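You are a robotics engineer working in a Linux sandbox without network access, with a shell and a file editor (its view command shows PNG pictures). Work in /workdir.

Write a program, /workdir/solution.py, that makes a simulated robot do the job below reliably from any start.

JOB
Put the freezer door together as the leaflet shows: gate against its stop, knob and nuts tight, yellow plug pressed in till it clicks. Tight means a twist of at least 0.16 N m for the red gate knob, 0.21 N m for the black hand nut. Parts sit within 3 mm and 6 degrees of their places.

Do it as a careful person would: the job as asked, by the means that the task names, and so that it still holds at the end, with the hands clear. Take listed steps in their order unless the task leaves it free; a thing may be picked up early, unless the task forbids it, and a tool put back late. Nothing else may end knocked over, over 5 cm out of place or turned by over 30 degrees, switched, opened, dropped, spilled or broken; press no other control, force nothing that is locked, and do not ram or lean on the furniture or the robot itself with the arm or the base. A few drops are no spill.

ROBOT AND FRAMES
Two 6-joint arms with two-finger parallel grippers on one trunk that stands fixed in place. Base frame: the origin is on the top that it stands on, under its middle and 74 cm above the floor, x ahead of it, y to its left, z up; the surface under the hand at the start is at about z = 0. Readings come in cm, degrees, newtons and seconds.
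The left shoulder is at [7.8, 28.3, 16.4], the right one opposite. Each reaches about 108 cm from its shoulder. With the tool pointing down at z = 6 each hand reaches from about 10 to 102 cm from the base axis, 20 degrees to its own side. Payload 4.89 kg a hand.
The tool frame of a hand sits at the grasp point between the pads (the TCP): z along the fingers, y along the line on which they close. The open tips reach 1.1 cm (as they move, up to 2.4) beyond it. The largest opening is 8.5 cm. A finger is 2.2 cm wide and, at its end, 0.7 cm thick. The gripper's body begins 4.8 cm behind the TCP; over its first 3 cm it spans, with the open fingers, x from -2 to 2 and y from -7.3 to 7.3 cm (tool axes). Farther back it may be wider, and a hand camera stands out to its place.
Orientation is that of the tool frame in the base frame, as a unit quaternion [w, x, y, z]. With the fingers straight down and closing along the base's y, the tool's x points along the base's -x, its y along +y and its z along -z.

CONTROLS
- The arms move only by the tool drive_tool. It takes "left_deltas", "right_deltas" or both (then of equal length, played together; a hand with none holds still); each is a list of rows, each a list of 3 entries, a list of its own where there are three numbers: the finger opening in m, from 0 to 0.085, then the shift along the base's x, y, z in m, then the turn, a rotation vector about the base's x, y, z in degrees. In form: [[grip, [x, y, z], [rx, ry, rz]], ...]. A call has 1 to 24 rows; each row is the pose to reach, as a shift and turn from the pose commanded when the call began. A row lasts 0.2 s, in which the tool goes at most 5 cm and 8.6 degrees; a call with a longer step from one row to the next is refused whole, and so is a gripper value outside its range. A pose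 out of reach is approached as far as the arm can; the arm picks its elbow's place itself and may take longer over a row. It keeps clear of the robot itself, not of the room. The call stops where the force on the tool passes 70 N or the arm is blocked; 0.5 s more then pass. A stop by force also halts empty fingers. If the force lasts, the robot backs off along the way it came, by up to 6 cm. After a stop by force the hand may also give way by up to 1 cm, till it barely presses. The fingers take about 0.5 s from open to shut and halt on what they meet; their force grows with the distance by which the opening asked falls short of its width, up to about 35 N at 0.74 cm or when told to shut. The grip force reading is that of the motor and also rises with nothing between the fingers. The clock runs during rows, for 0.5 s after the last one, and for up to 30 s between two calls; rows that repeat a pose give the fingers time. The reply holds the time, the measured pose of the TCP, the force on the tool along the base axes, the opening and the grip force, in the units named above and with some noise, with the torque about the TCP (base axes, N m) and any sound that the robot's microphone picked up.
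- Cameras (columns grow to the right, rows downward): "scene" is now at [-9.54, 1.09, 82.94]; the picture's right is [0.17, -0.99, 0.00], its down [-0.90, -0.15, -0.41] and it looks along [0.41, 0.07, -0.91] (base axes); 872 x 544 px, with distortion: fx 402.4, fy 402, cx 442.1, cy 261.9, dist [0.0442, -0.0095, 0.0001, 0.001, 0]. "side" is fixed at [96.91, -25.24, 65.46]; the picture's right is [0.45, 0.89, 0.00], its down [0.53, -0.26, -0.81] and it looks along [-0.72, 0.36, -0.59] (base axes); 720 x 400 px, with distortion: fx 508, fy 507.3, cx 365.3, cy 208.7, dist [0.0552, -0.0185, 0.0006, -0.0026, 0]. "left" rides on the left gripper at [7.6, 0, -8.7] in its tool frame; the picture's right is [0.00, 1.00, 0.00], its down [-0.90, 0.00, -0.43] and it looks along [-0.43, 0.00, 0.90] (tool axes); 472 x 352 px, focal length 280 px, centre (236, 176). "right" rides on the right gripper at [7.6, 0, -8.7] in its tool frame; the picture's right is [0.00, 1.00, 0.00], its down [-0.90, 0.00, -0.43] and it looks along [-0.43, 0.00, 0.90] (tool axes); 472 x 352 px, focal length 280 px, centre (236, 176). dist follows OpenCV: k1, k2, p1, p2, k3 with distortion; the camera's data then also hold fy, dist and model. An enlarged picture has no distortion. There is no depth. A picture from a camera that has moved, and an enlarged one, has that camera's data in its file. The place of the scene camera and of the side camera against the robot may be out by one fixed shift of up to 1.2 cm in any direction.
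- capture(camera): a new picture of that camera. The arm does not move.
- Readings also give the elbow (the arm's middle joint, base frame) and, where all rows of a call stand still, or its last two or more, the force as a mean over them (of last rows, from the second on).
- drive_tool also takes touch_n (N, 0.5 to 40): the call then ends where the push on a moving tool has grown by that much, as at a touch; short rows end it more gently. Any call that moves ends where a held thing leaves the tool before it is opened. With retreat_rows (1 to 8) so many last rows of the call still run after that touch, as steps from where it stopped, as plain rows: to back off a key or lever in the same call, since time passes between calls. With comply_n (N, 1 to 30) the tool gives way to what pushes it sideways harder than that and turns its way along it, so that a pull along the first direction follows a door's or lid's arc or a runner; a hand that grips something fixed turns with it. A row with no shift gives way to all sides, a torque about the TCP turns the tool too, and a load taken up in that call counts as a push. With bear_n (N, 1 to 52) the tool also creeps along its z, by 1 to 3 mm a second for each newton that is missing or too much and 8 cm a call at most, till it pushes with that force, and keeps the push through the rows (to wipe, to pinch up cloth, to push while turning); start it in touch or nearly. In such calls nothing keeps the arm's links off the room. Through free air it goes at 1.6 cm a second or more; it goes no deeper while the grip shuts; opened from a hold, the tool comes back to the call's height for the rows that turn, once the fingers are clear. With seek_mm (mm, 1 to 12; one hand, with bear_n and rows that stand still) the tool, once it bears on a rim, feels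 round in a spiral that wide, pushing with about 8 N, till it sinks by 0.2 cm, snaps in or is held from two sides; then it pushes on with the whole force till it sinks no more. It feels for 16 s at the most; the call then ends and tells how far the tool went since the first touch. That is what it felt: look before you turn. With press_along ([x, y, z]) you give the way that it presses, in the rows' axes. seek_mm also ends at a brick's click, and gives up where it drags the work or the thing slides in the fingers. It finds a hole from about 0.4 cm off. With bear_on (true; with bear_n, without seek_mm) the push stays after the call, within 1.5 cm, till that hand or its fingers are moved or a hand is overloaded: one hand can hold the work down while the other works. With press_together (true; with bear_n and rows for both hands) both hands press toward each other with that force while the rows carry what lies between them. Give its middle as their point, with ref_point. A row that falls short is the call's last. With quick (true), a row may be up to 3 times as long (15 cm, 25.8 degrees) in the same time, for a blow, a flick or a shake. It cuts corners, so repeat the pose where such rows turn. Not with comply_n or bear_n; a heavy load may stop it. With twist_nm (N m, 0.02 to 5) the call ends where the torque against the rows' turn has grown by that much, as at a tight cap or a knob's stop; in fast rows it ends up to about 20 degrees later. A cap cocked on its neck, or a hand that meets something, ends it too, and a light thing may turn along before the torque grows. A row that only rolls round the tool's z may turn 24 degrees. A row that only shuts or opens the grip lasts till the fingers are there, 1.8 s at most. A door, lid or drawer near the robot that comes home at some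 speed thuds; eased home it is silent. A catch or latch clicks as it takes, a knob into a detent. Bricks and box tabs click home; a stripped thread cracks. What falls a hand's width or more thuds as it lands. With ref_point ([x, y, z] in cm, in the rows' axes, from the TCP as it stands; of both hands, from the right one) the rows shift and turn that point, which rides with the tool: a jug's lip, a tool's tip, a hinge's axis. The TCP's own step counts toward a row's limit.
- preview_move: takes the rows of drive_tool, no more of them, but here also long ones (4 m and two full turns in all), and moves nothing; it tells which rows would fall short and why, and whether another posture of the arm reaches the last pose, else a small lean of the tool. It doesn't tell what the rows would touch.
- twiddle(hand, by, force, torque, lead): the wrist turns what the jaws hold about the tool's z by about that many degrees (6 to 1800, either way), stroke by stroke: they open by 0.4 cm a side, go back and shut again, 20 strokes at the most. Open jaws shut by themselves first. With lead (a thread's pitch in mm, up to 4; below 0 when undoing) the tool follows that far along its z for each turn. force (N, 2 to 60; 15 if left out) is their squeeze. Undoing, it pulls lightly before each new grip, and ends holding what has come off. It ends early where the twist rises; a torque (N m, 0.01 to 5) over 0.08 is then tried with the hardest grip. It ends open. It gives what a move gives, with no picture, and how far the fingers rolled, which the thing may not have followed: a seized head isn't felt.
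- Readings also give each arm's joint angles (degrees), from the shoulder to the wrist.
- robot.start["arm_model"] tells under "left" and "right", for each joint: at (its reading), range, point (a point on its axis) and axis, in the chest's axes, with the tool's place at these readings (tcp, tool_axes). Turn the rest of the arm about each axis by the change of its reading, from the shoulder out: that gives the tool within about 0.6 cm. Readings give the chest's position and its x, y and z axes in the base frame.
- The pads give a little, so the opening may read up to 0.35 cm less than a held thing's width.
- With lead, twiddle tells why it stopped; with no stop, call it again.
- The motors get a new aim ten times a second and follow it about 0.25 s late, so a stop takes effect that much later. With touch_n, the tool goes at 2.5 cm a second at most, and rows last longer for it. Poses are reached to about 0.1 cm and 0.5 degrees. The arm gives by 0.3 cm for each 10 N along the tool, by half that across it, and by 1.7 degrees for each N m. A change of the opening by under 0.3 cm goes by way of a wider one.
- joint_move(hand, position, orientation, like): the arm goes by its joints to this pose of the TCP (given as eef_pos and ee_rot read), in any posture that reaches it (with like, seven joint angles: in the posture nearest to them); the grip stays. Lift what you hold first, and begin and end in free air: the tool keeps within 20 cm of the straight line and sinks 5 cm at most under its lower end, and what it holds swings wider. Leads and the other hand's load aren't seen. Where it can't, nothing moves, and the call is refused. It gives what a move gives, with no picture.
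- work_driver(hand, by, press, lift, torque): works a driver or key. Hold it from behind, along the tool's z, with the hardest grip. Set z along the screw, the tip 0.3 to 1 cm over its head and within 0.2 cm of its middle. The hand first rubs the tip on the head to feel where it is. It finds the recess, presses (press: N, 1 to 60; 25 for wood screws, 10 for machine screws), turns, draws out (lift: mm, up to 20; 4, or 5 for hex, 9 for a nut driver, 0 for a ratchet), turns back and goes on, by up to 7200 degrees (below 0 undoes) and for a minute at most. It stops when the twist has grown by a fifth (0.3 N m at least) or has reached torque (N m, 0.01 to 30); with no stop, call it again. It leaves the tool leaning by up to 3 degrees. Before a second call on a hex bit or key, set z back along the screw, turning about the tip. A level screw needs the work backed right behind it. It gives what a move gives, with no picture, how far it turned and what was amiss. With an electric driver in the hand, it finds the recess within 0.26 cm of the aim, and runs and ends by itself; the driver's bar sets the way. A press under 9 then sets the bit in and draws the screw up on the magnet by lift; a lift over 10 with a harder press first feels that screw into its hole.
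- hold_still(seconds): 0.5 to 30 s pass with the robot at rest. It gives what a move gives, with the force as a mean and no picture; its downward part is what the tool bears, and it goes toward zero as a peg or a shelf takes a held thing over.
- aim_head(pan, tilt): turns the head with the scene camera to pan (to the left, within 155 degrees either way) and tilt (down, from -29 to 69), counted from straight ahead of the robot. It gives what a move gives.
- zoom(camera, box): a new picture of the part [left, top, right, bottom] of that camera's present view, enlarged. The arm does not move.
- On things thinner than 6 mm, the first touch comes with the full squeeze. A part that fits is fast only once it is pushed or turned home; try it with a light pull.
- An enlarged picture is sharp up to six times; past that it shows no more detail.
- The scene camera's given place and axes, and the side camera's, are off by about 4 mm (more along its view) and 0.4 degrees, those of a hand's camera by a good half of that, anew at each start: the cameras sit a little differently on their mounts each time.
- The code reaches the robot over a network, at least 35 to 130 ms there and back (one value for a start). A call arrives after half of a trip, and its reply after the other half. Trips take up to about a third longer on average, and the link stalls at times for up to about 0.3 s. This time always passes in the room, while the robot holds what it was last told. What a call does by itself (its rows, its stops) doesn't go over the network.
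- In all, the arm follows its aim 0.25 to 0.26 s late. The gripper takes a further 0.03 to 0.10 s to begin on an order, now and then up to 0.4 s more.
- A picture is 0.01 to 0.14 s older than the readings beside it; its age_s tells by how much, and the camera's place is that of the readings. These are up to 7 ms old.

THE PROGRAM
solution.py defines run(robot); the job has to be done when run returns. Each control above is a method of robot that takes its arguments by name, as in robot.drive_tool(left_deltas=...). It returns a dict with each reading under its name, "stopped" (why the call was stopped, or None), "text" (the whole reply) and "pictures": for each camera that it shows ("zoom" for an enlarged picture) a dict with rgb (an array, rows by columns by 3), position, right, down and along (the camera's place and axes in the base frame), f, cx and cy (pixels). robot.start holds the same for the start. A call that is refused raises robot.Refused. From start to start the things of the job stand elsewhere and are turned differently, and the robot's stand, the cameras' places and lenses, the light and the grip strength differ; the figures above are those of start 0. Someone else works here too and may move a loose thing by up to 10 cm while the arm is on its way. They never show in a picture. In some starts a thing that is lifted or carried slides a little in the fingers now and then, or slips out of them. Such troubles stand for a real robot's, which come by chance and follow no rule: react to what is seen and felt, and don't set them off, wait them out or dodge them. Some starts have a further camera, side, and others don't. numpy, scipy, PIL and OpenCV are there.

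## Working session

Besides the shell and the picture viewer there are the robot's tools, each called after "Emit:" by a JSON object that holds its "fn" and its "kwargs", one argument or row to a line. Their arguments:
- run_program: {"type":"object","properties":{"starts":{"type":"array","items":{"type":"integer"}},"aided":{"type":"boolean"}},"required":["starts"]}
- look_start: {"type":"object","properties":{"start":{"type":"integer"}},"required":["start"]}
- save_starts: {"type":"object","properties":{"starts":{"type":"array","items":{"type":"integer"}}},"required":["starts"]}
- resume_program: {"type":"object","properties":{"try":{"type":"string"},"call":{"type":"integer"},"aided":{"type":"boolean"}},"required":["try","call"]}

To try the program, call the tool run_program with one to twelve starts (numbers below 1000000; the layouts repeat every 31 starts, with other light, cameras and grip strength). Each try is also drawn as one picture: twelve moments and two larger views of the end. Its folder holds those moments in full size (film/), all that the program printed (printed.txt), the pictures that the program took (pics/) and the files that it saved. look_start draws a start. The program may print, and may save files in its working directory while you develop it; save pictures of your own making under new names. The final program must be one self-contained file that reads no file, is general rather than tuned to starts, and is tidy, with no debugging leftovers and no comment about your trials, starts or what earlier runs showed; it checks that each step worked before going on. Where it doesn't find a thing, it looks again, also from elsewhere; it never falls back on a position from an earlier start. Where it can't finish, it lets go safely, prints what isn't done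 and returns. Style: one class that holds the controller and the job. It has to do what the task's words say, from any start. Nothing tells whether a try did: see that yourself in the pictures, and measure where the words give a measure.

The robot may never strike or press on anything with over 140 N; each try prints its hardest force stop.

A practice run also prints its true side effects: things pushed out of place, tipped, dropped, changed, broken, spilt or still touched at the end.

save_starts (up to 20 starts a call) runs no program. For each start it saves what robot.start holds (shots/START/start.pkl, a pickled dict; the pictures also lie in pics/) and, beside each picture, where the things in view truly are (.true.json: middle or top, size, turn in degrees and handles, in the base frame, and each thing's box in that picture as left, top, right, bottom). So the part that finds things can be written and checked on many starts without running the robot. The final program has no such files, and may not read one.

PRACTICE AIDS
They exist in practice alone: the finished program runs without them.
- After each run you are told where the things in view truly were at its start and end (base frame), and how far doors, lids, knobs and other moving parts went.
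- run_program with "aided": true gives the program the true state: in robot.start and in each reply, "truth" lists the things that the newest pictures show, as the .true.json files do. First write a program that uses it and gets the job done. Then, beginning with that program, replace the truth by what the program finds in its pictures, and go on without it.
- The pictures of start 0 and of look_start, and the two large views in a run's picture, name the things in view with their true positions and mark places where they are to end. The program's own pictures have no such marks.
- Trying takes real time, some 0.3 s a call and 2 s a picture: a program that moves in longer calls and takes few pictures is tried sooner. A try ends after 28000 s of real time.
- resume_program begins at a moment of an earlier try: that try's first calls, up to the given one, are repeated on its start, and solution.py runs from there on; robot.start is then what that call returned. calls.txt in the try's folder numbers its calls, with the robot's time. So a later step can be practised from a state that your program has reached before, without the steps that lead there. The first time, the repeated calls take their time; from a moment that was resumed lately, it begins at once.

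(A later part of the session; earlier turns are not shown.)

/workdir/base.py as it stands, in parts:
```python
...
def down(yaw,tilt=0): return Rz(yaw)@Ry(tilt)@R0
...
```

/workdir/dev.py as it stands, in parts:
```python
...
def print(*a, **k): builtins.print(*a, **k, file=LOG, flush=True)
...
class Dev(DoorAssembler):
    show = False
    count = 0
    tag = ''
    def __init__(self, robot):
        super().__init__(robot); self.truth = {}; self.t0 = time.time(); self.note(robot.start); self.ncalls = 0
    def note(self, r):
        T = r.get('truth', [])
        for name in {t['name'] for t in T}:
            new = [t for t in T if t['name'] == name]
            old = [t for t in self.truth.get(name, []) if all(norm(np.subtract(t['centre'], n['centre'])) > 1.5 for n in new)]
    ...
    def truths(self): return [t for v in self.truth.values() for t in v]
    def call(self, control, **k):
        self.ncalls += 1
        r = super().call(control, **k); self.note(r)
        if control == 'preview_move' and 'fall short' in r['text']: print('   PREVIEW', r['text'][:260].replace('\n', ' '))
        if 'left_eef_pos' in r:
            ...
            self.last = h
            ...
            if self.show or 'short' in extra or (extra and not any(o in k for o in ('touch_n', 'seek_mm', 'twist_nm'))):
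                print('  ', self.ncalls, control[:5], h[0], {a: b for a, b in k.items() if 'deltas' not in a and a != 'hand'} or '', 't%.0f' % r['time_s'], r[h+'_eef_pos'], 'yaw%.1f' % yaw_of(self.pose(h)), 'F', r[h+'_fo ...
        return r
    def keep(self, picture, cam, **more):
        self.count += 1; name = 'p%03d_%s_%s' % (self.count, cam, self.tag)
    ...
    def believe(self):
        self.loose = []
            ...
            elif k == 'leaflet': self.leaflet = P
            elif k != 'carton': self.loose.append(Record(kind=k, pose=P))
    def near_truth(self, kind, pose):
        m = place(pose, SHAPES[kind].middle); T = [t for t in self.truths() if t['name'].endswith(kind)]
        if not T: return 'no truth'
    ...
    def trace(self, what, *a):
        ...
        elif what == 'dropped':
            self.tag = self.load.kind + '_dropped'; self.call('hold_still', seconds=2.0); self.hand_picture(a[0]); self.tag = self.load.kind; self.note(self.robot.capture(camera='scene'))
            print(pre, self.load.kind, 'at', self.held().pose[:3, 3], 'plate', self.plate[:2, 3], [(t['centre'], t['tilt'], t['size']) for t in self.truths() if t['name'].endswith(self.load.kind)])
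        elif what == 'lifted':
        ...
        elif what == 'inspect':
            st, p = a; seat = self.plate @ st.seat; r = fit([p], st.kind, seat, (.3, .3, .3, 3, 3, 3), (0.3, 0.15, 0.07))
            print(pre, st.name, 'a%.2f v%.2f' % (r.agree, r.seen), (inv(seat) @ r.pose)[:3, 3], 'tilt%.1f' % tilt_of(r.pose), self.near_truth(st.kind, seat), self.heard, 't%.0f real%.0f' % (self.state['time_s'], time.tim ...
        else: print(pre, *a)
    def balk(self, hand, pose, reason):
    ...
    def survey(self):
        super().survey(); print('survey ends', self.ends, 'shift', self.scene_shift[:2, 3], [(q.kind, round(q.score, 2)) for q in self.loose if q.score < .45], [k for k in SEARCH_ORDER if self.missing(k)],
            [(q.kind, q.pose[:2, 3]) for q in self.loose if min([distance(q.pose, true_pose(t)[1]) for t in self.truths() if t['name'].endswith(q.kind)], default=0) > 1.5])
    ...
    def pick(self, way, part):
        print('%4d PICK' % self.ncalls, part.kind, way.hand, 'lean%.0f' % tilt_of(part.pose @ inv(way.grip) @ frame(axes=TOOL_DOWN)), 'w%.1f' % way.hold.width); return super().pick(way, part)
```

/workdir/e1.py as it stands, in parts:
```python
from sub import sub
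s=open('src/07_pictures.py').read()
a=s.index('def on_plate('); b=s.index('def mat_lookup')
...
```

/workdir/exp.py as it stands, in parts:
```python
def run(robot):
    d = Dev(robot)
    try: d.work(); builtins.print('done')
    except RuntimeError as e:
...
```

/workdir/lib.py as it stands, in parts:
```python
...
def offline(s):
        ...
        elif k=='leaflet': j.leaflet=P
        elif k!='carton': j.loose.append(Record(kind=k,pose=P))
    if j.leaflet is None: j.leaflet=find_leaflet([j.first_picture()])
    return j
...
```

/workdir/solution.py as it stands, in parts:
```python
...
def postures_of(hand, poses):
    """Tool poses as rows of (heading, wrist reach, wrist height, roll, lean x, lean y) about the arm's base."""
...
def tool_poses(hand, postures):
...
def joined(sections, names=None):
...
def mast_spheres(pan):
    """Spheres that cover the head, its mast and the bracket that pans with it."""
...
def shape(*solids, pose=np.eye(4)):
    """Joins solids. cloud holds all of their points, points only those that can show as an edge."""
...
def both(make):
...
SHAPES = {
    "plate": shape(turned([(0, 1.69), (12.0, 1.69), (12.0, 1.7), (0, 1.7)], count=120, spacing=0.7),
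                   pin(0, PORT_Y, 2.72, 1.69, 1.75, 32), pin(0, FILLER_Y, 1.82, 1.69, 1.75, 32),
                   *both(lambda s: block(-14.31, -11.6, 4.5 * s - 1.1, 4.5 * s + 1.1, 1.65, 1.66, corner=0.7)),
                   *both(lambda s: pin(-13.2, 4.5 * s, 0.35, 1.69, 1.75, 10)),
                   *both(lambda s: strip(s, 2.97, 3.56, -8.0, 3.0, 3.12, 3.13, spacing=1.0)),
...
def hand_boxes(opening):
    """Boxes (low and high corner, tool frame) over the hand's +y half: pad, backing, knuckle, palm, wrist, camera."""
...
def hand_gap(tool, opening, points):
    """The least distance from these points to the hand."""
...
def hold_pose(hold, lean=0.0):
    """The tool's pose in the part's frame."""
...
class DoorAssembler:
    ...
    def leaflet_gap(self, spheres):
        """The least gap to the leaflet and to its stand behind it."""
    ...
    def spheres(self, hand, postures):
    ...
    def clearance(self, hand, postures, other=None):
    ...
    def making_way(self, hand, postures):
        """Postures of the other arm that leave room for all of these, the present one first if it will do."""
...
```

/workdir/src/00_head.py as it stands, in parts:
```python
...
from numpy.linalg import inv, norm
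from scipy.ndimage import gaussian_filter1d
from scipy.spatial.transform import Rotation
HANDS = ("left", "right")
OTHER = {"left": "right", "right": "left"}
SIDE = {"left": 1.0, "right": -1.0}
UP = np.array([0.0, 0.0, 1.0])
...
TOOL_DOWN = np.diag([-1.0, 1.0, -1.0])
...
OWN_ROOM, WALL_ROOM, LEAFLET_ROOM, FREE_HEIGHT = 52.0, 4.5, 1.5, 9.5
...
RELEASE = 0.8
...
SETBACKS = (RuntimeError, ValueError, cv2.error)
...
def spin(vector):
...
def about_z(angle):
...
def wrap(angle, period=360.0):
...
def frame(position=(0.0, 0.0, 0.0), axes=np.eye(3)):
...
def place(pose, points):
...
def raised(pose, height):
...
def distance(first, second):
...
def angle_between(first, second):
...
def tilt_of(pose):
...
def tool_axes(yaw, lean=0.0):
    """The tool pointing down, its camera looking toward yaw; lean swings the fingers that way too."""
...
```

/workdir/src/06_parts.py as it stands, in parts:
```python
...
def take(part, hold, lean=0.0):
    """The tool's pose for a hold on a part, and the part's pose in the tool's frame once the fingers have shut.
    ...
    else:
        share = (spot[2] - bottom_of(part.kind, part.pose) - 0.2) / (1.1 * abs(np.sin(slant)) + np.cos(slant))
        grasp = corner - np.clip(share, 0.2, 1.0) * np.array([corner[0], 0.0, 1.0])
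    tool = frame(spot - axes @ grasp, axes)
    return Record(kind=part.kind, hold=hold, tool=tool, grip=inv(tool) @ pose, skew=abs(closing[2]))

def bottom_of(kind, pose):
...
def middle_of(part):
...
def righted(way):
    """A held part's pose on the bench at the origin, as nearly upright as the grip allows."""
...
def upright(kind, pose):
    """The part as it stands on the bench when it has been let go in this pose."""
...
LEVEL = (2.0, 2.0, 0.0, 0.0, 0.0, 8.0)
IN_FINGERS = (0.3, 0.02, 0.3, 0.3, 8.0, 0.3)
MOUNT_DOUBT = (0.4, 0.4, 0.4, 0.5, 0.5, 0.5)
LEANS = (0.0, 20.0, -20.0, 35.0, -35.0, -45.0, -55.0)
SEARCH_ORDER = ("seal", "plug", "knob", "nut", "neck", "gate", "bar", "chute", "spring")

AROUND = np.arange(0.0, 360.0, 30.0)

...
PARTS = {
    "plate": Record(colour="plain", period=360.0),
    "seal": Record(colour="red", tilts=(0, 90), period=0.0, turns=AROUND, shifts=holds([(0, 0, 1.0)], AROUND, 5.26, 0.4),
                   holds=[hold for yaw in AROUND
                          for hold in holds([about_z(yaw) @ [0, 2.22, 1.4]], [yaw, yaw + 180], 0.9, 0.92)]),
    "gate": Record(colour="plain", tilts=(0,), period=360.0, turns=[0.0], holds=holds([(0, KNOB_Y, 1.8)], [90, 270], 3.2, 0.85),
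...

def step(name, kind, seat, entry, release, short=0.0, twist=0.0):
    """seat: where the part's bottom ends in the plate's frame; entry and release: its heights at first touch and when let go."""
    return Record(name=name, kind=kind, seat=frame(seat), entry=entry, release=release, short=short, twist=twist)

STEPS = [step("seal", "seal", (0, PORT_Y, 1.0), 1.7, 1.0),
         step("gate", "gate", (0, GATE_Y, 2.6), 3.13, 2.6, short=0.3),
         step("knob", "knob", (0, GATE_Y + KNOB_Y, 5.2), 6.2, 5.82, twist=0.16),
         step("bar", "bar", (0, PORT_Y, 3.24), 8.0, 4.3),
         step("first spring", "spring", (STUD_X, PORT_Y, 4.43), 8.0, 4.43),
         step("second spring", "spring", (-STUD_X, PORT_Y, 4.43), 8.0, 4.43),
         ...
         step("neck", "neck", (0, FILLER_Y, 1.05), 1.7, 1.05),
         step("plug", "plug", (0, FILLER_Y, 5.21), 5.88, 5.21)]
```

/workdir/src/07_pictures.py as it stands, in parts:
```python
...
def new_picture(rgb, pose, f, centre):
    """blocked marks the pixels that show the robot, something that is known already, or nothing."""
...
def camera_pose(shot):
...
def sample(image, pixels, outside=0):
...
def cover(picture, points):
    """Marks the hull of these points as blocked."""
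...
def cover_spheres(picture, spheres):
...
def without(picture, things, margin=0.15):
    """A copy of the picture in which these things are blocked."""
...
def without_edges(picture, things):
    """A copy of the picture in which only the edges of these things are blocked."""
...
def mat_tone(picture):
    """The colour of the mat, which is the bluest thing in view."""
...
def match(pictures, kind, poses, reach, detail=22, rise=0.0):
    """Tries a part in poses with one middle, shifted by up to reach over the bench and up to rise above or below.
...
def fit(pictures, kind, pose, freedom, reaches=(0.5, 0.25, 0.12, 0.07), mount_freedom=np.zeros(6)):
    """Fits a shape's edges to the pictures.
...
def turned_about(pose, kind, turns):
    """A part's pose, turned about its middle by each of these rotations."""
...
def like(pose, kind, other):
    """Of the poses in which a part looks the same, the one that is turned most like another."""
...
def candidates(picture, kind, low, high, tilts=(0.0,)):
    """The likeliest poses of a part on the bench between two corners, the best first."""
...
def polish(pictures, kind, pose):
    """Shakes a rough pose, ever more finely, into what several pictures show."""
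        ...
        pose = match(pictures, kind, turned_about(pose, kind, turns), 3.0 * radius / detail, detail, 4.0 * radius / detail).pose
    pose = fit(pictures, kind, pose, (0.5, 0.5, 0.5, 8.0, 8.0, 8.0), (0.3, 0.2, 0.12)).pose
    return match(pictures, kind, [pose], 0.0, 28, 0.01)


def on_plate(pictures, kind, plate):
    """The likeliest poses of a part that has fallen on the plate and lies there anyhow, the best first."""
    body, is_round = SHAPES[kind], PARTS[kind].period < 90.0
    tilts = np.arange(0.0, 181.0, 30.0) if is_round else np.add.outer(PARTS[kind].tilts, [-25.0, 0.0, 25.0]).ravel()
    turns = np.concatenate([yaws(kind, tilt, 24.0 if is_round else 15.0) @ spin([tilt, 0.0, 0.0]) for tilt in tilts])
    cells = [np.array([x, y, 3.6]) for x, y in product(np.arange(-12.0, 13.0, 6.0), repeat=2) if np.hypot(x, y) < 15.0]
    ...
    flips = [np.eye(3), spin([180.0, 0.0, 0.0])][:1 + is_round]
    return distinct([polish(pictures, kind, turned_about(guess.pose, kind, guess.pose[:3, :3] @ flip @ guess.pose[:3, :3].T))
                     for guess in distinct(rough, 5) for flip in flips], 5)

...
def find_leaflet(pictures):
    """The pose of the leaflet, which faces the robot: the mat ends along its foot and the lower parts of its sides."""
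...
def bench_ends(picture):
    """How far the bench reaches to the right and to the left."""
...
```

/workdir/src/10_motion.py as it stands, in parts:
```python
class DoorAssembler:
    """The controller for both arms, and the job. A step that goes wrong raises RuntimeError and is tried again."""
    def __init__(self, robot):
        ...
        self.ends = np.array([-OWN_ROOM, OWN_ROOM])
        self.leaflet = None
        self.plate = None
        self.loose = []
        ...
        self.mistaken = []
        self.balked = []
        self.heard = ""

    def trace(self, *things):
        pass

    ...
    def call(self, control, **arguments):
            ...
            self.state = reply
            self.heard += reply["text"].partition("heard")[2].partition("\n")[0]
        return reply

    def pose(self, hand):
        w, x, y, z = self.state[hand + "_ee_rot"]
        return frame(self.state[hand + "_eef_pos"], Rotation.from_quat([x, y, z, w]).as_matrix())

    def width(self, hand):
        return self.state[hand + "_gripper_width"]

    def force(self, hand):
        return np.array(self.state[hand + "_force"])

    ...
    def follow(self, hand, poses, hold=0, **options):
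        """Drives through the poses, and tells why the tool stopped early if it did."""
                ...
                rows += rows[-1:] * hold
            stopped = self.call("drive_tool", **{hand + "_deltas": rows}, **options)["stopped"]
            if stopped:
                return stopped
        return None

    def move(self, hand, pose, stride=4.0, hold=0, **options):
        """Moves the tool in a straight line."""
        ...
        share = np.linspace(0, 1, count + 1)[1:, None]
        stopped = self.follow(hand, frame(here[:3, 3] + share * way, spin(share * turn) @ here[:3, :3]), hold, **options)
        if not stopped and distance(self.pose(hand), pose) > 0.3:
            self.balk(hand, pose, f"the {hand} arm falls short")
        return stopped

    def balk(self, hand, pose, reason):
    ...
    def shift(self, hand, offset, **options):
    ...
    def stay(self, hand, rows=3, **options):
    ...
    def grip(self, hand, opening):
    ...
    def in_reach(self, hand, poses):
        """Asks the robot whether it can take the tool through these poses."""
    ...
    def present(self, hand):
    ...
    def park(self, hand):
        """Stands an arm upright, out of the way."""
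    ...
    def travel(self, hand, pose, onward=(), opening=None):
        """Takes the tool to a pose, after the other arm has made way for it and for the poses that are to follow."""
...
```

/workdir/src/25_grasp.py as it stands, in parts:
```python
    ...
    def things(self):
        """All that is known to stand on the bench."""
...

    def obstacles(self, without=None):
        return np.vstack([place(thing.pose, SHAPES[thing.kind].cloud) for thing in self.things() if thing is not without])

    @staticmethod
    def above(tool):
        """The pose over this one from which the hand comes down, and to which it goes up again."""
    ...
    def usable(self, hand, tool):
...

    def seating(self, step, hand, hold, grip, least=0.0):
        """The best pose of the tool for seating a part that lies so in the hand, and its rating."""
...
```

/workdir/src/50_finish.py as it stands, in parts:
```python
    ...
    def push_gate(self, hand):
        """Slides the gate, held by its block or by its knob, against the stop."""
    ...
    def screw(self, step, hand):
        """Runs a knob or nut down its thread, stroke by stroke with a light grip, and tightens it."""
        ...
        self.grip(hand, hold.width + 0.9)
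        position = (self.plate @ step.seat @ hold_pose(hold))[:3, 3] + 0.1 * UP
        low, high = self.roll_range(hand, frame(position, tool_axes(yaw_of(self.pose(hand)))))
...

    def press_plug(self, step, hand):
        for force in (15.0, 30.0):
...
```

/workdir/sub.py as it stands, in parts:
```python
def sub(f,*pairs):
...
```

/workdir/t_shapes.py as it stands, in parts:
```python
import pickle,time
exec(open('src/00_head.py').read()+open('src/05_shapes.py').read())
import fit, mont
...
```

```bash
cd /workdir
cat > /tmp/e2.py <<'EOF'
from sub import sub
sub('src/06_parts.py',
'''        share = (spot[2] - bottom_of(part.kind, part.pose) - 0.2) / (1.1 * abs(np.sin(slant)) + np.cos(slant))
        grasp = corner - np.clip(share, 0.2, 1.0) * np.array([corner[0], 0.0, 1.0])
''','''        inward = np.array([corner[0], 0.0, min(hold.spot[2] - hold.tip, 1.0)])
        grasp = corner - inward * np.clip((spot[2] - bottom_of(part.kind, part.pose) - 0.2) / -(axes @ inward)[2], 0.2, 1.0)
''',
'Record(kind=part.kind, hold=hold, tool=tool,','Record(kind=part.kind, hold=hold, lean=lean, tool=tool,')
sub('src/07_pictures.py',
'''    pose = fit(pictures, kind, pose, (0.5, 0.5, 0.5, 8.0, 8.0, 8.0), (0.3, 0.2, 0.12)).pose
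''','''    pose = fit(pictures, kind, pose, (0.5, 0.5, 0.5, 8.0, 8.0, 8.0), (0.3, 0.2, 0.12)).pose
    if not PARTS[kind].period:
        pose = pose @ frame(axes=about_z(np.degrees(np.arctan2(-pose[2, 0], pose[2, 1]))))
''',
'''def on_plate(pictures, kind, plate):
    """The likeliest poses of a part that has fallen on the plate and lies there anyhow, the best first."""''',
'''def on_plate(pictures, kind, plate, seat):
    """The likeliest poses of a part that lies by its seat or anyhow on the plate, the best first."""''',
'''    return distinct([polish(pictures, kind, turned_about(guess.pose, kind, guess.pose[:3, :3] @ flip @ guess.pose[:3, :3].T))
                     for guess in distinct(rough, 5) for flip in flips], 5)''',
'''    poses = [turned_about(guess.pose, kind, guess.pose[:3, :3] @ flip @ guess.pose[:3, :3].T)
             for guess in distinct(rough, 5) for flip in flips]
    return distinct([polish(pictures, kind, pose) for pose in [*poses, plate @ seat]], 5)''',
'''    tilts = np.arange(0.0, 181.0, 30.0) if is_round else np.add.outer(PARTS[kind].tilts, [-25.0, 0.0, 25.0]).ravel()
''','''    tilts = np.arange(0.0, 181.0, 30.0) if is_round else PARTS[kind].tilts
''')
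sub('src/10_motion.py',
'''        self.balked = []
        self.heard = ""
''','''        self.balked = []
        self.entered = False
        self.upset = False
        self.heard = ""
''',
'''            self.heard += reply["text"].partition("heard")[2].partition("\\n")[0]
        return reply
''','''            self.heard += reply["text"].partition("heard")[2].partition("\\n")[0]
            self.check_load()
        return reply

    def check_load(self):
        load = self.load
        if load is not None and load.width - self.width(load.hand) > min(0.6, 0.5 * load.width):
            self.trace("dropped", load)
            self.load, self.upset = None, True
            raise RuntimeError(f"the {load.kind} slipped out of the fingers")
''',
'''            stopped = self.call("drive_tool", **{hand + "_deltas": rows}, **options)["stopped"]
            if stopped:
                return stopped
        return None
''','''            reply = self.call("drive_tool", **{hand + "_deltas": rows}, **options)
            if reply["stopped"]:
                return reply["stopped"]
            if "short by" in reply["text"]:
                self.balk(hand, poses[-1], f"the {hand} arm falls short")
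        return None
''',
'''        stopped = self.follow(hand, frame(here[:3, 3] + share * way, spin(share * turn) @ here[:3, :3]), hold, **options)
        if not stopped and distance(self.pose(hand), pose) > 0.3:
            self.balk(hand, pose, f"the {hand} arm falls short")
        return stopped
''','''        return self.follow(hand, frame(here[:3, 3] + share * way, spin(share * turn) @ here[:3, :3]), hold, **options)

    def home_in(self, hand, pose, **options):
        """Moves the tool through free air, and once more if it has not landed well."""
        for _ in range(3):
            if self.move(hand, pose, hold=1, **options):
                raise RuntimeError(f"the {hand} hand met something on its way")
            if distance(self.pose(hand), pose) < 0.1 and angle_between(self.pose(hand), pose) < 0.6:
                return
''')
s=open('/workdir/src/25_grasp.py').read()
a=s.index('    def obstacles'); b=s.index('    @staticmethod')
s=s[:a]+'''    def others(self, part):
        return [thing for thing in self.things()
                if part is None or thing.kind != part.kind or distance(thing.pose, part.pose) > 1.0]

    def obstacles(self, without=None):
        return np.vstack([place(thing.pose, SHAPES[thing.kind].cloud) for thing in self.others(without)])

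'''+s[b:]
a=s.index('    def seating')
s=s[:a]+'''    def seating(self, step, way, least=0.0):
        """The best pose of the tool for seating a part that lies so in the hand, or None."""
        turns = frame(axes=about_z(PARTS[step.kind].turns))
        tools = self.plate @ raised(step.seat, step.release - step.seat[2, 3]) @ turns @ inv(way.grip)
        eases = self.ease(way.hand, tools, (way.hold.width, way.hold.width + RELEASE), self.obstacles())
        return next((tools[best] for best in np.argsort(-eases)
                     if eases[best] > least and self.usable(way.hand, tools[best])), None)

    def grasps(self, part, holds, leans=(0.0,), least=0.0):
        """The ways in which a part can be taken, the easiest first."""
        ways, points = [], self.obstacles(without=part)
        for hand, hold, lean in product(HANDS, holds, leans):
            way = take(part, hold, lean)
            if way is not None and hand_gap(inv(way.grip), hold.opening, SHAPES[part.kind].cloud) > 0.05:
                ease = self.ease(hand, way.tool[None], (hold.width, hold.opening), points)[0]
                habit = 0.01 * SIDE[hand] * part.pose[1, 3] - 0.02 * abs(lean)
                way.hand, way.rating = hand, ease + habit - 3.0 * way.skew - 0.06 * tilt_of(righted(way))
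                ways += [way] * bool(ease > least)
        return (way for way in sorted(ways, key=lambda way: -way.rating) if self.usable(way.hand, way.tool))

    def direct_grasp(self, step, part):
        """A grip with which the part can be both picked up and seated."""
        ways = self.grasps(part, PARTS[part.kind].holds)
        return next((way for way in ways if self.seating(step, way) is not None), None)

    def free_places(self, kind, near, without=None):
        """Spots on the bench with room all round for this part, the nearest first."""
        spots = np.array(list(product(np.arange(18.0, 48.0, 3.0), np.arange(-45.0, 46.0, 3.0), [0.0])))
        room = self.leaflet_gap(np.c_[spots, np.full(len(spots), 3.0)][:, None])
        for thing in self.others(without):
            room = np.minimum(room, norm(spots - thing.pose[:3, 3] * [1, 1, 0], axis=1) - SHAPES[thing.kind].radius)
        spots = spots[room > SHAPES[kind].radius + 2.0]
        return spots[np.argsort(norm(spots - near, axis=1))]

    def stopovers(self, way, part=None):
        """Yields poses on the bench in which a part so held can be set down."""
        points, rest = self.obstacles(without=part), righted(way)
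        for spot in self.free_places(way.kind, way.tool[:3, 3], without=part)[:80:2]:
            poses = frame(spot, about_z(AROUND)) @ rest
            eases = self.ease(way.hand, poses @ inv(way.grip), (way.hold.width, way.hold.opening), points)
            for best in np.argsort(-eases)[:3]:
                if eases[best] > min(1.5, 0.5 * eases.max()) > 0.1 and self.usable(way.hand, poses[best] @ inv(way.grip)):
                    yield poses[best]

    def stopover(self, step, way, part=None):
        """A pose in which a part can be set down and then be taken with a grip that seats it, or None."""
        return next((pose for pose in self.stopovers(way, part)
                     if self.direct_grasp(step, upright(way.kind, pose)) is not None), None)

    def plan(self, step, part):
        """A grip for a part, or None. Unless it is direct, the part must be set down on the way and taken anew."""
        way = self.direct_grasp(step, part) if part.on_mat and tilt_of(part.pose) < 10.0 else None
        if way is not None:
            way.direct = True
            return way
        for least in (0.0, -0.9):
            for way in islice(self.grasps(part, PARTS[part.kind].holds + PARTS[part.kind].shifts, LEANS, least), 6):
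                if self.stopover(step, way, part) is not None:
                    way.direct = False
                    return way
        return None
'''
open('/workdir/src/25_grasp.py','w').write(s)
EOF
./py /tmp/e2.py
cat > src/30_look.py <<'EOF'

    # ------------------------------------------------------------------ taking pictures

    def zoom(self, camera, box):
        return self.call("zoom", camera=camera, box=[float(edge) for edge in box])["pictures"]["zoom"]

    def mosaic(self, camera, count):
        """A camera's whole view, put together from enlarged pictures, so many to a side."""
        plain = self.robot.start["pictures"][camera]
        size, centre = np.array(plain["rgb"].shape[1::-1]), np.array([plain["cx"], plain["cy"]])
        picture = new_picture(np.zeros((*(count * size[::-1]), 3), np.uint8), None, count * plain["f"], count * centre - 0.5)
        picture.blocked[:] = 255
        for corner in product(range(count), repeat=2):
            low = np.array(corner) * size * 0.96 / count
            tile = self.zoom(camera, [*low, *(low + (0.04 + 0.96 / count) * size)])
            scale = picture.f / tile["f"]
            warp = np.c_[scale * np.eye(2), picture.centre - scale * (np.array([tile["cx"], tile["cy"]]) - 0.5)]
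            covered = cv2.warpAffine(np.full(tile["rgb"].shape[:2], 255, np.uint8), warp, tuple(count * size)) == 255
            picture.rgb[covered] = cv2.warpAffine(tile["rgb"], warp, tuple(count * size))[covered]
            picture.blocked[covered] = 0
            picture.pose = camera_pose(tile)
        return picture

    def scene_picture(self):
        picture = self.mosaic("scene", 3)
        picture.pose = self.scene_shift @ picture.pose
        return self.hide_robot(picture)

    def first_picture(self):
        """The scene camera's picture from the start, freed of its distortion."""
        shot = self.robot.start["pictures"]["scene"]
        centre = np.array([shot["cx"], shot["cy"]]) - 0.5
        lens, ideal = (np.r_[np.c_[np.diag([shot["f"], f]), centre], [UP]] for f in (shot.get("fy", shot["f"]), shot["f"]))
        pixels = cv2.initUndistortRectifyMap(lens, np.array(shot.get("dist", np.zeros(5))), None, ideal,
                                             shot["rgb"].shape[1::-1], cv2.CV_32FC2)[0]
        picture = new_picture(sample(shot["rgb"], pixels), camera_pose(shot), shot["f"], centre)
        picture.blocked = sample(picture.blocked, pixels, 255)
        return self.hide_robot(picture)

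    def hide_robot(self, picture, own=None):
        """Blocks the robot in a picture, of whose own hand only the fingers can show."""
        for hand in HANDS:
            arm = self.spheres(hand, self.present(hand))[0]
            cover_spheres(picture, joined(arm, ("shoulder", "upper arm") if hand == own else None)[0])
        mast = mast_spheres(self.state["head pan, tilt"][0])[0]
        cover_spheres(picture, mast[mast[:, 2] < 40.0])
        picture.mat = mat_tone(picture)
        return picture

    def hide_fingers(self, picture, hand):
        tool = self.pose(hand)
        picture.pose = tool @ self.mounts[hand]
        for box, side in product(hand_boxes(self.width(hand))[:4], (1.0, -1.0)):
            cover(picture, place(tool, np.array(list(product(*box.T))) * [1.0, side, 1.0]))
        picture.mat = mat_tone(picture)
        return picture

    def hand_picture(self, hand, middle=None, radius=None):
        """A picture by a hand's camera, enlarged to what lies within a radius of a point."""
        plain = self.robot.start["pictures"][hand]
        size = np.array(plain["rgb"].shape[1::-1])
        half, centre = size / 2, size / 2
        if middle is not None:
            seen = place(inv(self.pose(hand) @ self.mounts[hand]), middle)
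            half = half * np.clip(radius * plain["f"] / seen[2] / half[1], 0.3, 1.0)
            centre = np.clip([plain["cx"], plain["cy"]] + plain["f"] * seen[:2] / seen[2], half, size - half)
        shot = self.zoom(hand, [*(centre - half), *(centre + half)])
        return self.hide_fingers(new_picture(shot["rgb"], None, shot["f"], np.array([shot["cx"], shot["cy"]]) - 0.5), hand)

    def overview(self):
        for hand in HANDS:
            self.park(hand)
        return self.scene_picture()

    def look_round(self, hand):
        """Pictures of the plate from four sides."""
        over = postures_of(hand, frame(self.plate[:3, 3] + 17.0 * UP, tool_axes(0.0))[None])[0]
        views = []
        for roll, rise in ((-120.0, 0.0), (-40.0, 8.0), (40.0, 0.0), (120.0, 8.0)):
            posture = over + [0.0, 0.0, rise, roll - over[3], 0.0, 0.0]
            if len(self.making_way(hand, posture[None])):
                self.travel(hand, tool_poses(hand, posture[None])[0], opening=None if self.load else 8.5)
                views.append(self.hand_picture(hand))
        if len(views) < 3:
            raise RuntimeError(f"the {hand} hand can't look at the plate")
        return views

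    def sweep(self):
        """Takes the hands over the bench, and yields a picture from each place."""
        for hand, (x, y) in product(HANDS, ((10.0, 18.0), (38.0, 18.0), (38.0, 48.0), (16.0, 60.0))):
            tools = [frame([x, y * SIDE[hand], 26.0] - 11.0 * about_z(yaw)[:, 0], tool_axes(yaw))
                     for yaw in sorted(AROUND, key=lambda yaw: abs(wrap(yaw - 120.0 * SIDE[hand])))]
            for tool in islice((tool for tool in tools if self.usable(hand, tool)), 1):
                with suppress(RuntimeError):
                    self.travel(hand, tool, opening=8.5)
                    yield self.hide_robot(self.hide_fingers(self.mosaic(hand, 2), hand), hand)
EOF
cat > src/35_find.py <<'EOF'

    # ------------------------------------------------------------------ finding things

    def missing(self, kind):
        known = self.loose + self.fitted + ([] if self.load is None else [self.load])
        return sum(step.kind == kind for step in STEPS) - sum(part.kind == kind for part in known)

    def bench_view(self, picture, sought=None):
        """The picture without the leaflet and without all else that is known, but for one part."""
        picture = without(picture, [Record(kind="leaflet", pose=self.leaflet)], 1.5)
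        return without(picture, self.others(sought), 0.3)

    def bench_corners(self):
        return np.array([-7.0, self.ends[0] + 1.0]), np.array([60.0, self.ends[1] - 1.0])

    def tilts(self, kind):
        """The ways in which a part may lie on the bench."""
        return PARTS[kind].tilts if self.upset else (0.0,)

    def note(self, guesses, least):
        """Takes the best of these guesses for parts that are missing."""
        for guess in guesses:
            known = [other for other in self.mistaken + self.things() if other.kind == guess.kind]
            if guess.score > least and self.missing(guess.kind):
                if all(norm(middle_of(guess) - middle_of(other)) > 1.3 for other in known):
                    self.trace("noted", guess)
                    self.loose.insert(0, guess)

    def forget(self, part):
        self.loose = [other for other in self.loose if other is not part]

    def collect(self, picture, kinds, least=0.45):
        for kind in kinds:
            if self.missing(kind):
                self.note(candidates(self.bench_view(picture), kind, *self.bench_corners(), self.tilts(kind)), least)

    def search_plate(self, step):
        views = [without_edges(view, self.things()[1:len(self.fitted) + 1]) for view in self.look_round(self.near_hand())]
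        self.note(on_plate(views, step.kind, self.plate, step.seat), 0.42)

    def near_hand(self):
        return HANDS[int(self.plate[1, 3] < 0.0)]

    def search(self, kinds, step=None):
        """Looks for missing parts from the head, then on the plate if a step's part has gone astray, then all round."""
        scene = self.overview()
        self.collect(scene, kinds)
        if self.upset and self.missing(step.kind):
            self.search_plate(step)
        pictures = self.sweep()
        while any(map(self.missing, kinds)) and (picture := next(pictures, None)) is not None:
            self.collect(picture, kinds)
        self.collect(scene, kinds, 0.2)

    def survey(self):
        """Finds the leaflet, the bench's ends, the plate and the parts."""
        scene, plates = self.overview(), []
        self.ends = bench_ends(scene)
        self.leaflet = find_leaflet([self.first, scene])
        pan, tilt = self.state["head pan, tilt"]
        for turn in (0.0, 20.0, -20.0):
            if turn and not plates:
                self.call("aim_head", pan=pan + turn, tilt=tilt)
                scene = self.scene_picture()
            view = without(scene, [Record(kind="leaflet", pose=self.leaflet)], 1.5)
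            plates = plates or [plate for plate in candidates(view, "plate", *self.bench_corners()) if plate.score > 0.2]
        if not plates:
            raise RuntimeError("the plate is not in sight")
        self.plate = plates[0].pose
        for hand in HANDS:
            self.calibrate(hand)
        self.scene_shift = frame((self.plate - plates[0].pose)[:3, 3])
        scene.pose = self.scene_shift @ scene.pose
        self.collect(scene, SEARCH_ORDER)
        if any(map(self.missing, SEARCH_ORDER)):
            self.search(SEARCH_ORDER)

    # ------------------------------------------------------------------ measuring

    def calibrate(self, hand):
        """Measures the plate, and with it how the hand's camera sits."""
        views = self.look_round(hand)
        turns = turned_about(self.plate, "plate", about_z(np.arange(-6.0, 7.0, 2.0)))
        guess = match(views[1:2], "plate", turns, 3.0, 50)
        measured = fit(views, "plate", guess.pose, LEVEL, (0.9, 0.5, 0.25, 0.12, 0.07), MOUNT_DOUBT)
        self.trace("calib", measured)
        if measured.agree < 0.65:
            raise RuntimeError("the plate doesn't look as it should")
        self.plate, self.mounts[hand] = measured.pose, self.mounts[hand] @ measured.mount

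    def look_at(self, hand, part):
        """Measures a loose part from above, or finds it nearby if it has been moved. Tells whether it was seen."""
        middle = middle_of(part)
        for radius, reach in ((SHAPES[part.kind].radius + 4.0, 9.0), (30.0, 18.0)):
            picture = self.bench_view(self.hand_picture(hand, middle, radius), part)
            for guess in candidates(picture, part.kind, middle[:2] - reach, middle[:2] + reach, self.tilts(part.kind))[:1]:
                measured = fit([picture], part.kind, guess.pose, LEVEL, (0.15, 0.07))
                self.trace("look", guess, measured)
                if guess.score > 0.38 and measured.agree > 0.55:
                    part.pose = like(measured.pose, part.kind, part.pose)
                    return True
        return False

    def measure_plate(self, picture):
        """Brings the plate's pose up to date from a hand's picture."""
        picture = without(picture, self.things()[1:len(self.fitted) + 1], 0.2)
        measured = fit([picture], "plate", self.plate, LEVEL)
        self.trace("plate", measured)
        if measured.agree < 0.55:
            turns = turned_about(self.plate, "plate", about_z(np.arange(-30.0, 31.0, 3.0)))
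            measured = fit([picture], "plate", match([picture], "plate", turns, 11.0, 40).pose, LEVEL)
            self.trace("plate", measured)
        if measured.agree < 0.55:
            raise RuntimeError("the plate is not where it was")
        self.plate = measured.pose

    def measure_load(self, picture):
        """Brings up to date how the part lies in the fingers, along which it can slide."""
        picture = Record(**{**vars(picture), "pose": self.mounts[self.load.hand]})
        starts = frame(np.outer([0.0, 0.3, -0.3, 0.6, -0.6, 0.9], UP)) @ self.load.grip
        fits = [fit([picture], self.load.kind, start, (0.02, 0, 0.3, 0, 0, 0), (0.2, 0.1, 0.06)) for start in starts]
        slid = max(fits, key=lambda option: option.agree - 0.1 * distance(option.pose, self.load.grip))
        self.trace("load", fit([picture], self.load.kind, slid.pose, IN_FINGERS, (0.3, 0.15, 0.07)), slid)
        if distance(slid.pose, self.load.grip) > 0.15:
            self.load.grip = slid.pose

    def measure_seated(self, step, views):
        """How a part lies against its seat, or None if it isn't there. One view tells only where it stands."""
        seat = self.plate @ step.seat
        freedom = (0.3, 0.3, 0.3, 4.0, 4.0, 4.0) if len(views) > 1 else (0.3, 0.3, 0.0, 0.0, 0.0, 2.0)
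        starts = seat @ frame(axes=about_z(np.arange(0.0, 60.0, 15.0 if step.kind == "nut" else 60.0)))
        measured = max((fit(views, step.kind, start, freedom, (0.3, 0.15, 0.07)) for start in starts),
                       key=lambda option: option.agree)
        self.trace("seated", step, measured, len(views))
        return inv(seat) @ like(measured.pose, step.kind, seat) if measured.agree > 0.45 else None

    def sits(self, step, views, tolerance):
        offset = self.measure_seated(step, views)
        return offset is not None and norm(offset[:3, 3]) < tolerance and tilt_of(offset) < 20.0 * tolerance
EOF
cat > src/40_handle.py <<'EOF'

    # ------------------------------------------------------------------ picking and placing

    def held(self):
        """The part in the hand."""
        return Record(kind=self.load.kind, pose=self.pose(self.load.hand) @ self.load.grip)

    def fetch(self, step):
        """Takes the step's part in a grip that can seat it."""
        for _ in range(10):
            if self.missing(step.kind):
                self.search([step.kind], step)
            part = next((part for part in self.loose if part.kind == step.kind), None)
            if part is None:
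                self.mistaken = []
                raise RuntimeError(f"the {step.kind} is not in sight")
            way = self.plan(step, part)
            if way is None:
                self.balked = []
                self.doubt(part)
                continue
            self.travel(way.hand, self.above(way.tool), [way.tool], way.hold.opening)
            if part.on_mat and not self.look_at(way.hand, part):
                self.doubt(part)
            elif self.aim(way, part):
                self.pick(way, part)
                if way.direct:
                    return
                self.set_down(step)
        raise RuntimeError(f"the {step.kind} could not be picked up")

    def doubt(self, part):
        """Drops what was taken for a part, so that the next search looks elsewhere."""
        self.trace("doubt", part.kind, part.pose[:3, 3])
        self.forget(part)
        self.mistaken.append(part)

    def aim(self, way, part):
        """Sets a way of gripping to where the part now lies. Tells whether the hand can go down on it from here."""
        fresh, here = take(part, way.hold, way.lean), self.pose(way.hand)
        if fresh is None or distance(self.above(fresh.tool), here) > 2.5 or angle_between(fresh.tool, here) > 12.0:
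            return False
        points = self.obstacles(without=part)
        room = min(hand_gap(way.tool, way.hold.opening, points) - 0.1, 0.0)
        turned = angle_between(fresh.grip, way.grip) > 12.0
        way.tool, way.grip = fresh.tool, fresh.grip
        postures = postures_of(way.hand, np.array([way.tool, self.above(way.tool)]))
        return (not turned and hand_gap(way.tool, way.hold.opening, points) > room
                and self.clearance(way.hand, postures, self.present(OTHER[way.hand])).min() > -0.3)

    def take_hold(self, way, part):
        """Goes down on a part and shuts the fingers. Tells whether they have met it."""
        hand, tool = way.hand, way.tool
        cloud = place(part.pose, SHAPES[part.kind].cloud)
        over = raised(tool, cloud[:, 2].max() - cloud[:, 2].min() + 0.7)
        self.move(hand, self.above(tool))
        if not self.in_reach(hand, tool[None]):
            self.balk(hand, tool, f"the {hand} hand can't get down to the {part.kind}")
        self.home_in(hand, over)
        if self.move(hand, tool, stride=0.4, hold=1, touch_n=5.0):
            if part.on_mat or distance(self.pose(hand), tool) > 0.7:
                self.upset = True
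                return False
            self.shift(hand, 0.1 * UP)
        self.grip(hand, 0.0)
        slack = 0.3 if part.on_mat and tilt_of(part.pose) < 10.0 else 0.55
        return abs(self.width(hand) - way.hold.width) < min(slack, 0.5 * way.hold.width)

    def pick(self, way, part):
        hand = way.hand
        if not self.take_hold(way, part):
            if not part.on_mat:
                self.doubt(part)
            raise RuntimeError(f"the fingers did not close on the {part.kind}")
        way.grip = frame((inv(self.pose(hand)) @ way.tool)[:3, 3] * [1.0, 0.0, 1.0]) @ way.grip
        way.width, way.tries, self.load = self.width(hand), 0, way
        self.forget(part)
        gripped = fit([self.hand_picture(hand)], part.kind, self.held().pose, (0.15, 0.15, 0, 0, 0, 0), (0.3, 0.15, 0.07))
        self.trace("gripped", gripped)
        way.grip = inv(self.pose(hand)) @ gripped.pose
        if not part.on_mat and self.shift(hand, 1.5 * UP, stride=0.3, touch_n=10.0):
            self.stay(hand)
            self.doubt(part)
            self.load = None
            raise RuntimeError(f"what was taken for the {part.kind} does not come up")
        if self.move(hand, self.above(way.tool), stride=2.5):
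            raise RuntimeError(f"the {part.kind} did not come up")

    def let_go(self, hand):
        """Opens the fingers just enough, and goes straight up."""
        if self.load is not None and self.load.hand == hand:
            self.load = None
        start = self.pose(hand)
        self.grip(hand, max(self.width(hand) + RELEASE, self.opening[hand]))
        self.shift(hand, 2.0 * UP, stride=0.7)
        self.move(hand, self.above(start), hold=1)

    def set_down(self, step=None):
        """Stands the held part on the bench, if possible where it can be taken again for this step."""
        load = self.load
        pose = None if step is None else self.stopover(step, load)
        pose = next(self.stopovers(load), None) if pose is None else pose
        if pose is None:
            self.balked = []
            raise RuntimeError(f"there is no room to set the {load.kind} down")
        tool = pose @ inv(load.grip)
        self.travel(load.hand, self.above(tool), [tool])
        if not self.in_reach(load.hand, tool[None]):
            self.balk(load.hand, tool, f"the {load.hand} hand can't get down to the bench")
        self.move(load.hand, raised(tool, 2.0))
        self.move(load.hand, raised(tool, -1.0), stride=0.2, touch_n=3.0)
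        self.stay(load.hand)
        self.loose.insert(0, upright(load.kind, pose))
        self.let_go(load.hand)

    # ------------------------------------------------------------------ seating

    def line_up(self, step):
        """Brings the part over its seat. Gives the tool's pose for seating it, from a fresh look at both."""
        hand = self.load.hand
        for _ in range(3):
            tool = self.seating(step, self.load, -0.9)
            if tool is None:
                self.load.tries = 2
                raise RuntimeError(f"the {step.kind} can't be seated in this grip")
            seat = inv(self.plate) @ tool @ self.load.grip
            self.travel(hand, self.above(tool), [tool])
            picture = self.hand_picture(hand)
            self.measure_load(picture)
            picture = without(picture, [self.held()], 0.3)
            self.measure_plate(picture)
            aim = self.plate @ frame(self.play(step, picture)) @ seat @ inv(self.load.grip)
            if distance(aim, tool) < 1.5 and angle_between(aim, tool) < 4.0:
                if not self.in_reach(hand, aim[None]):
                    self.balk(hand, aim, f"the {hand} hand can't get down to the {step.kind}'s seat")
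                return aim
        raise RuntimeError(f"the {step.kind} could not be lined up")

    def play(self, step, picture):
        """How far from its seat a part is to go down: short of the gate's stop, or onto a loose part as that stands."""
        if not step.stacked:
            return np.array([0.0, step.short, 0.0])
        base = STEPS[len(self.fitted) - 1]
        offset = self.measure_seated(base, [picture])
        if offset is None or norm(offset[:2, 3]) > 0.6:
            if not self.sits(base, self.look_round(self.load.hand), 0.6):
                self.fitted.pop()
                self.upset = True
            raise RuntimeError(f"the {base.kind} is not where it was put")
        return (base.seat @ offset @ inv(base.seat) @ step.seat - step.seat)[:3, 3] * [1.0, 1.0, 0.0]

    def touch(self, step, tool):
        """Lowers the part from just over its seat's rim till it bears. Gives its height then."""
        self.home_in(self.load.hand, raised(tool, step.entry - step.release + 0.8), stride=0.5, touch_n=6.0)
        self.move(self.load.hand, raised(tool, -0.7), stride=0.1 if step.stacked else 0.2, touch_n=3.5)
        self.trace("touched", step)
        return self.held().pose[2, 3]

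    def peck(self, step, tool):
        """Finds a hole by light touches, where feeling round would drag or tip what the part goes onto."""
        hand = self.load.hand
        rim = self.touch(step, frame(0.5 * tool[:3, 1]) @ tool) if step.kind == "knob" else step.entry
        spots = np.array(list(product(np.linspace(-0.4, 0.4, 41), np.linspace(-0.4, 0.4, 41), [0.0])))
        belief = np.exp(-norm(spots, axis=1) / 0.07)
        for _ in range(30):
            likeliest = gaussian_filter(belief.reshape(41, 41), 2.5).argmax()
            if self.touch(step, frame(spots[likeliest]) @ tool) < rim - 0.22:
                return True
            tried = (self.pose(hand) - tool)[:3, 3] * [1.0, 1.0, 0.0]
            belief *= 1.0 - 0.85 * np.exp(-(norm(spots - tried, axis=1) / 0.09) ** 2)
            self.shift(hand, 0.8 * UP, stride=0.4)
        return False

    def feel(self, step, tool):
        """Lowers the part, and feels round for the hole if it stands on a rim."""
        hand = self.load.hand
        if self.touch(step, tool) < step.release + 0.17:
            return True
        reply = self.stay(hand, 3, bear_n=7.0, seek_mm=4.0)
        self.trace("sought", step, reply)
        height = self.held().pose[2, 3]
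        self.shift(hand, max(step.release - 0.7 - height, 0.0) * UP)
        return height < step.release + (0.7 * (step.entry - step.release) if "it sank" in reply["text"] else 0.17)

    def seat(self, step):
        self.heard = ""
        tool = self.line_up(step)
        self.load.tries += 1
        self.move(self.load.hand, self.above(tool))
        if not (self.peck if step.stacked else self.feel)(step, tool):
            raise RuntimeError(f"the {step.kind} does not go in")
        self.stay(self.load.hand)

    def take_again(self, step):
        """Grips a part that has been left in its seat. Gives the hand."""
        part = Record(kind=step.kind, on_mat=False, pose=self.plate @ raised(step.seat, step.release - step.seat[2, 3]))
        way = next(self.grasps(part, PARTS[step.kind].holds, least=-0.9), None)
        if way is None:
            self.balked = []
            raise RuntimeError(f"there is no way to take hold of the {step.kind}")
        self.travel(way.hand, self.above(way.tool), [way.tool], way.hold.opening)
        if not self.take_hold(way, part):
            self.entered, self.upset = False, True
            raise RuntimeError(f"the {step.kind} is no longer in its seat")
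        return way.hand
EOF
cat > src/60_job.py <<'EOF'

    # ------------------------------------------------------------------ the job

    def inspect(self, step, hand):
        """Checks by a picture, or in doubt by several, that a part sits in its place."""
        picture = self.hand_picture(hand)
        self.measure_plate(without(picture, [Record(kind=step.kind, pose=self.plate @ step.seat)], 0.2))
        self.trace("inspect", step, picture)
        if not self.sits(step, [picture], 0.2) and not self.sits(step, self.look_round(hand), 0.3):
            self.entered, self.upset = bool(step.twist) or "snap" in self.heard, True
            raise RuntimeError(f"the {step.name} does not sit in its place")

    def assemble(self, step):
        """Does one step, from wherever an earlier try at it has left off."""
        if self.entered:
            hand = self.take_again(step)
        else:
            if self.load is not None and (self.load.kind != step.kind or not self.load.direct or self.load.tries >= 2):
                self.set_down(next(other for other in STEPS if other.kind == self.load.kind))
            if self.load is None:
                self.fetch(step)
            hand = self.load.hand
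            self.seat(step)
            self.entered = True
        if step.kind == "knob":
            self.push_gate(hand)
        if step.twist:
            self.screw(step, hand)
        if step.kind in ("gate", "knob"):
            self.push_gate(hand)
        if step.kind == "plug":
            self.press_plug(hand)
        self.let_go(hand)
        self.inspect(step, hand)
        self.fitted.append(Record(kind=step.kind, pose=step.seat))
        self.entered, self.upset, self.mistaken, self.balked = False, False, [], []

    def review(self):
        """Looks the finished door over, and pushes the gate home once more if it has shifted."""
        views = self.look_round(self.near_hand())
        knob = next(step for step in STEPS if step.kind == "knob")
        offset = self.measure_seated(knob, views)
        if offset is not None and offset[1, 3] > 0.17:
            hand = self.take_again(knob)
            self.push_gate(hand)
            self.let_go(hand)
            views = self.look_round(hand)
        self.unsure = [step.name for step in STEPS if step.kind in IN_SIGHT and not self.sits(step, views, 0.4)]

    def recover(self):
        """Brings the hands up after a setback. A part that has entered its seat is left there."""
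        for hand in HANDS:
            with suppress(*SETBACKS):
                self.stay(hand, 3)
            with suppress(*SETBACKS):
                if self.pose(hand)[2, 3] < FREE_HEIGHT + 5.0:
                    if self.load is None or self.load.hand != hand or self.entered:
                        self.let_go(hand)
                    else:
                        self.move(hand, self.above(self.pose(hand)), stride=1.5)

    def persist(self, action, tries):
        """Repeats an action till it works, and raises its last setback if it never does."""
        for left in reversed(range(tries)):
            try:
                return action()
            except SETBACKS as setback:
                self.trace("TROUBLE", setback)
                self.recover()
                if not left:
                    raise

    def stand_down(self):
        """Puts down what is still held, and takes the arms out of the way."""
        with suppress(*SETBACKS):
            self.persist(lambda: self.load and self.set_down(), 3)
        for hand in HANDS:
            with suppress(*SETBACKS):
                self.park(hand)

    def work(self):
        try:
            self.first = self.first_picture()
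            self.leaflet = find_leaflet([self.first])
            self.persist(self.survey, 3)
            for _ in range(len(STEPS) + 4):
                if len(self.fitted) < len(STEPS):
                    self.persist(lambda: self.assemble(STEPS[len(self.fitted)]), 10)
            self.persist(self.review, 3)
        except SETBACKS as setback:
            print(f"Stopped: {setback}.")
        self.stand_down()
        if len(self.fitted) < len(STEPS):
            print("Not done:", ", ".join(step.name for step in STEPS[len(self.fitted):]))
        elif self.unsure:
            print("Not seen in place at the end:", ", ".join(self.unsure))
        else:
            print("The door is assembled.")
EOF
cat > src/90_run.py <<'EOF'


def run(robot):
    DoorAssembler(robot).work()
EOF
cat > /tmp/e3.py <<'EOF'
from sub import sub
sub('src/00_head.py','import gaussian_filter1d','import gaussian_filter, gaussian_filter1d')
sub('src/10_motion.py','        self.leaflet = None\n','        self.first = None\n        self.leaflet = None\n','        self.entered = False\n','        self.unsure = []\n        self.entered = False\n')
sub('src/06_parts.py','short=0.0, twist=0.0):','short=0.0, twist=0.0, stacked=False):','short=short, twist=twist)','short=short, twist=twist,\n                  stacked=stacked)',
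'twist=0.16)','twist=0.16, stacked=True)','5.88, 5.21)','5.88, 5.21, stacked=True)',
'AROUND = np','IN_SIGHT = ("knob", "nut", "chute", "plug")\n\nAROUND = np')
sub('src/50_finish.py','(self.plate @ step.seat @ hold_pose(hold))[:3, 3] + 0.1 * UP','take(Record(kind=step.kind, pose=self.plate @ step.seat), hold).tool[:3, 3] + 0.1 * UP','press_plug(self, step, hand)','press_plug(self, hand)')
sub('dev.py',"""self.tag = self.load.kind + '_dropped'; self.call('hold_still', seconds=2.0); self.hand_picture(a[0]); self.tag = self.load.kind; self.note(self.robot.capture(camera='scene'))
            print(pre, self.load.kind, 'at', self.held().pose[:3, 3], 'plate', self.plate[:2, 3], [(t['centre'], t['tilt'], t['size']) for t in self.truths() if t['name'].endswith(self.load.kind)])""",
"""print(pre, self.load.kind, 'at', self.held().pose[:3, 3], 'plate', self.plate[:2, 3])
        elif what == 'noted':
            if self.calibrated or a[0].score < .45: print(pre, a[0].kind, 's%.2f' % a[0].score, middle_of(a[0]), 'tilt%.0f' % tilt_of(a[0].pose), 'mat' if a[0].on_mat else 'plate', self.near_truth(a[0].kind, a[0].pose))
        elif what == 'calib': print(pre, 'a%.2f' % a[0].agree, a[0].mount[:3, 3])
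        elif what == 'seated':
            st, r, n = a; seat = self.plate @ st.seat; print(pre, st.name, n, 'a%.2f v%.2f' % (r.agree, r.seen), (inv(seat) @ r.pose)[:3, 3], 'tilt%.1f' % tilt_of(r.pose))
        elif what == 'TROUBLE':
            print(pre, repr(a[0]), '' if isinstance(a[0], RuntimeError) else __import__('traceback').format_exc())""",
"""st, p = a; seat = self.plate @ st.seat; r = fit([p], st.kind, seat, (.3, .3, .3, 3, 3, 3), (0.3, 0.15, 0.07))
            print(pre, st.name, 'a%.2f v%.2f' % (r.agree, r.seen), (inv(seat) @ r.pose)[:3, 3], 'tilt%.1f' % tilt_of(r.pose), self.near_truth""","""st, p = a; seat = self.plate @ st.seat
            print(pre, st.name, self.near_truth""",
"    tag = ''\n","    tag = ''\n    calibrated = False\n",
"super().survey(); print(","super().survey(); self.calibrated = True; print(",
"""'lean%.0f' % tilt_of(part.pose @ inv(way.grip) @ frame(axes=TOOL_DOWN)), 'w%.1f' % way.hold.width)""","""'lean%.0f' % way.lean, 'w%.1f' % way.hold.width, 'tilt%.0f' % tilt_of(part.pose), '' if way.direct else 'shift')""",
"elif k != 'carton': self.loose.append(Record(kind=k, pose=P))","elif k != 'carton': self.loose.append(Record(kind=k, pose=P, on_mat=True))",
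"""        r = super().call(control, **k); self.note(r)
""","""        load, self.load = self.load, None
        try: r = super().call(control, **k)
        finally: self.load = load
        self.note(r)
""",
"""r[h+'_gripper_force'], extra)
""","""r[h+'_gripper_force'], extra)
            self.check_load()
""",
"""        T = r.get('truth', [])
""","""        T = r.get('truth') or []
""",
"""        m = place(pose, SHAPES[kind].middle); T""","""        c = place(pose, SHAPES[kind].cloud); m = (c.min(0) + c.max(0)) / 2 if tilt_of(pose) > 8 else place(pose, SHAPES[kind].middle); T""")
sub('lib.py',"Record(kind=k,pose=P))","Record(kind=k,pose=P,on_mat=True))")
open('/workdir/exp.py','w').write('''def run(robot):
    d = Dev(robot); d.work()
''')
EOF
./py /tmp/e3.py; ./mk.sh; python3 -m pyflakes solution.py 2>/dev/null | head
```

```text
(no output)
```

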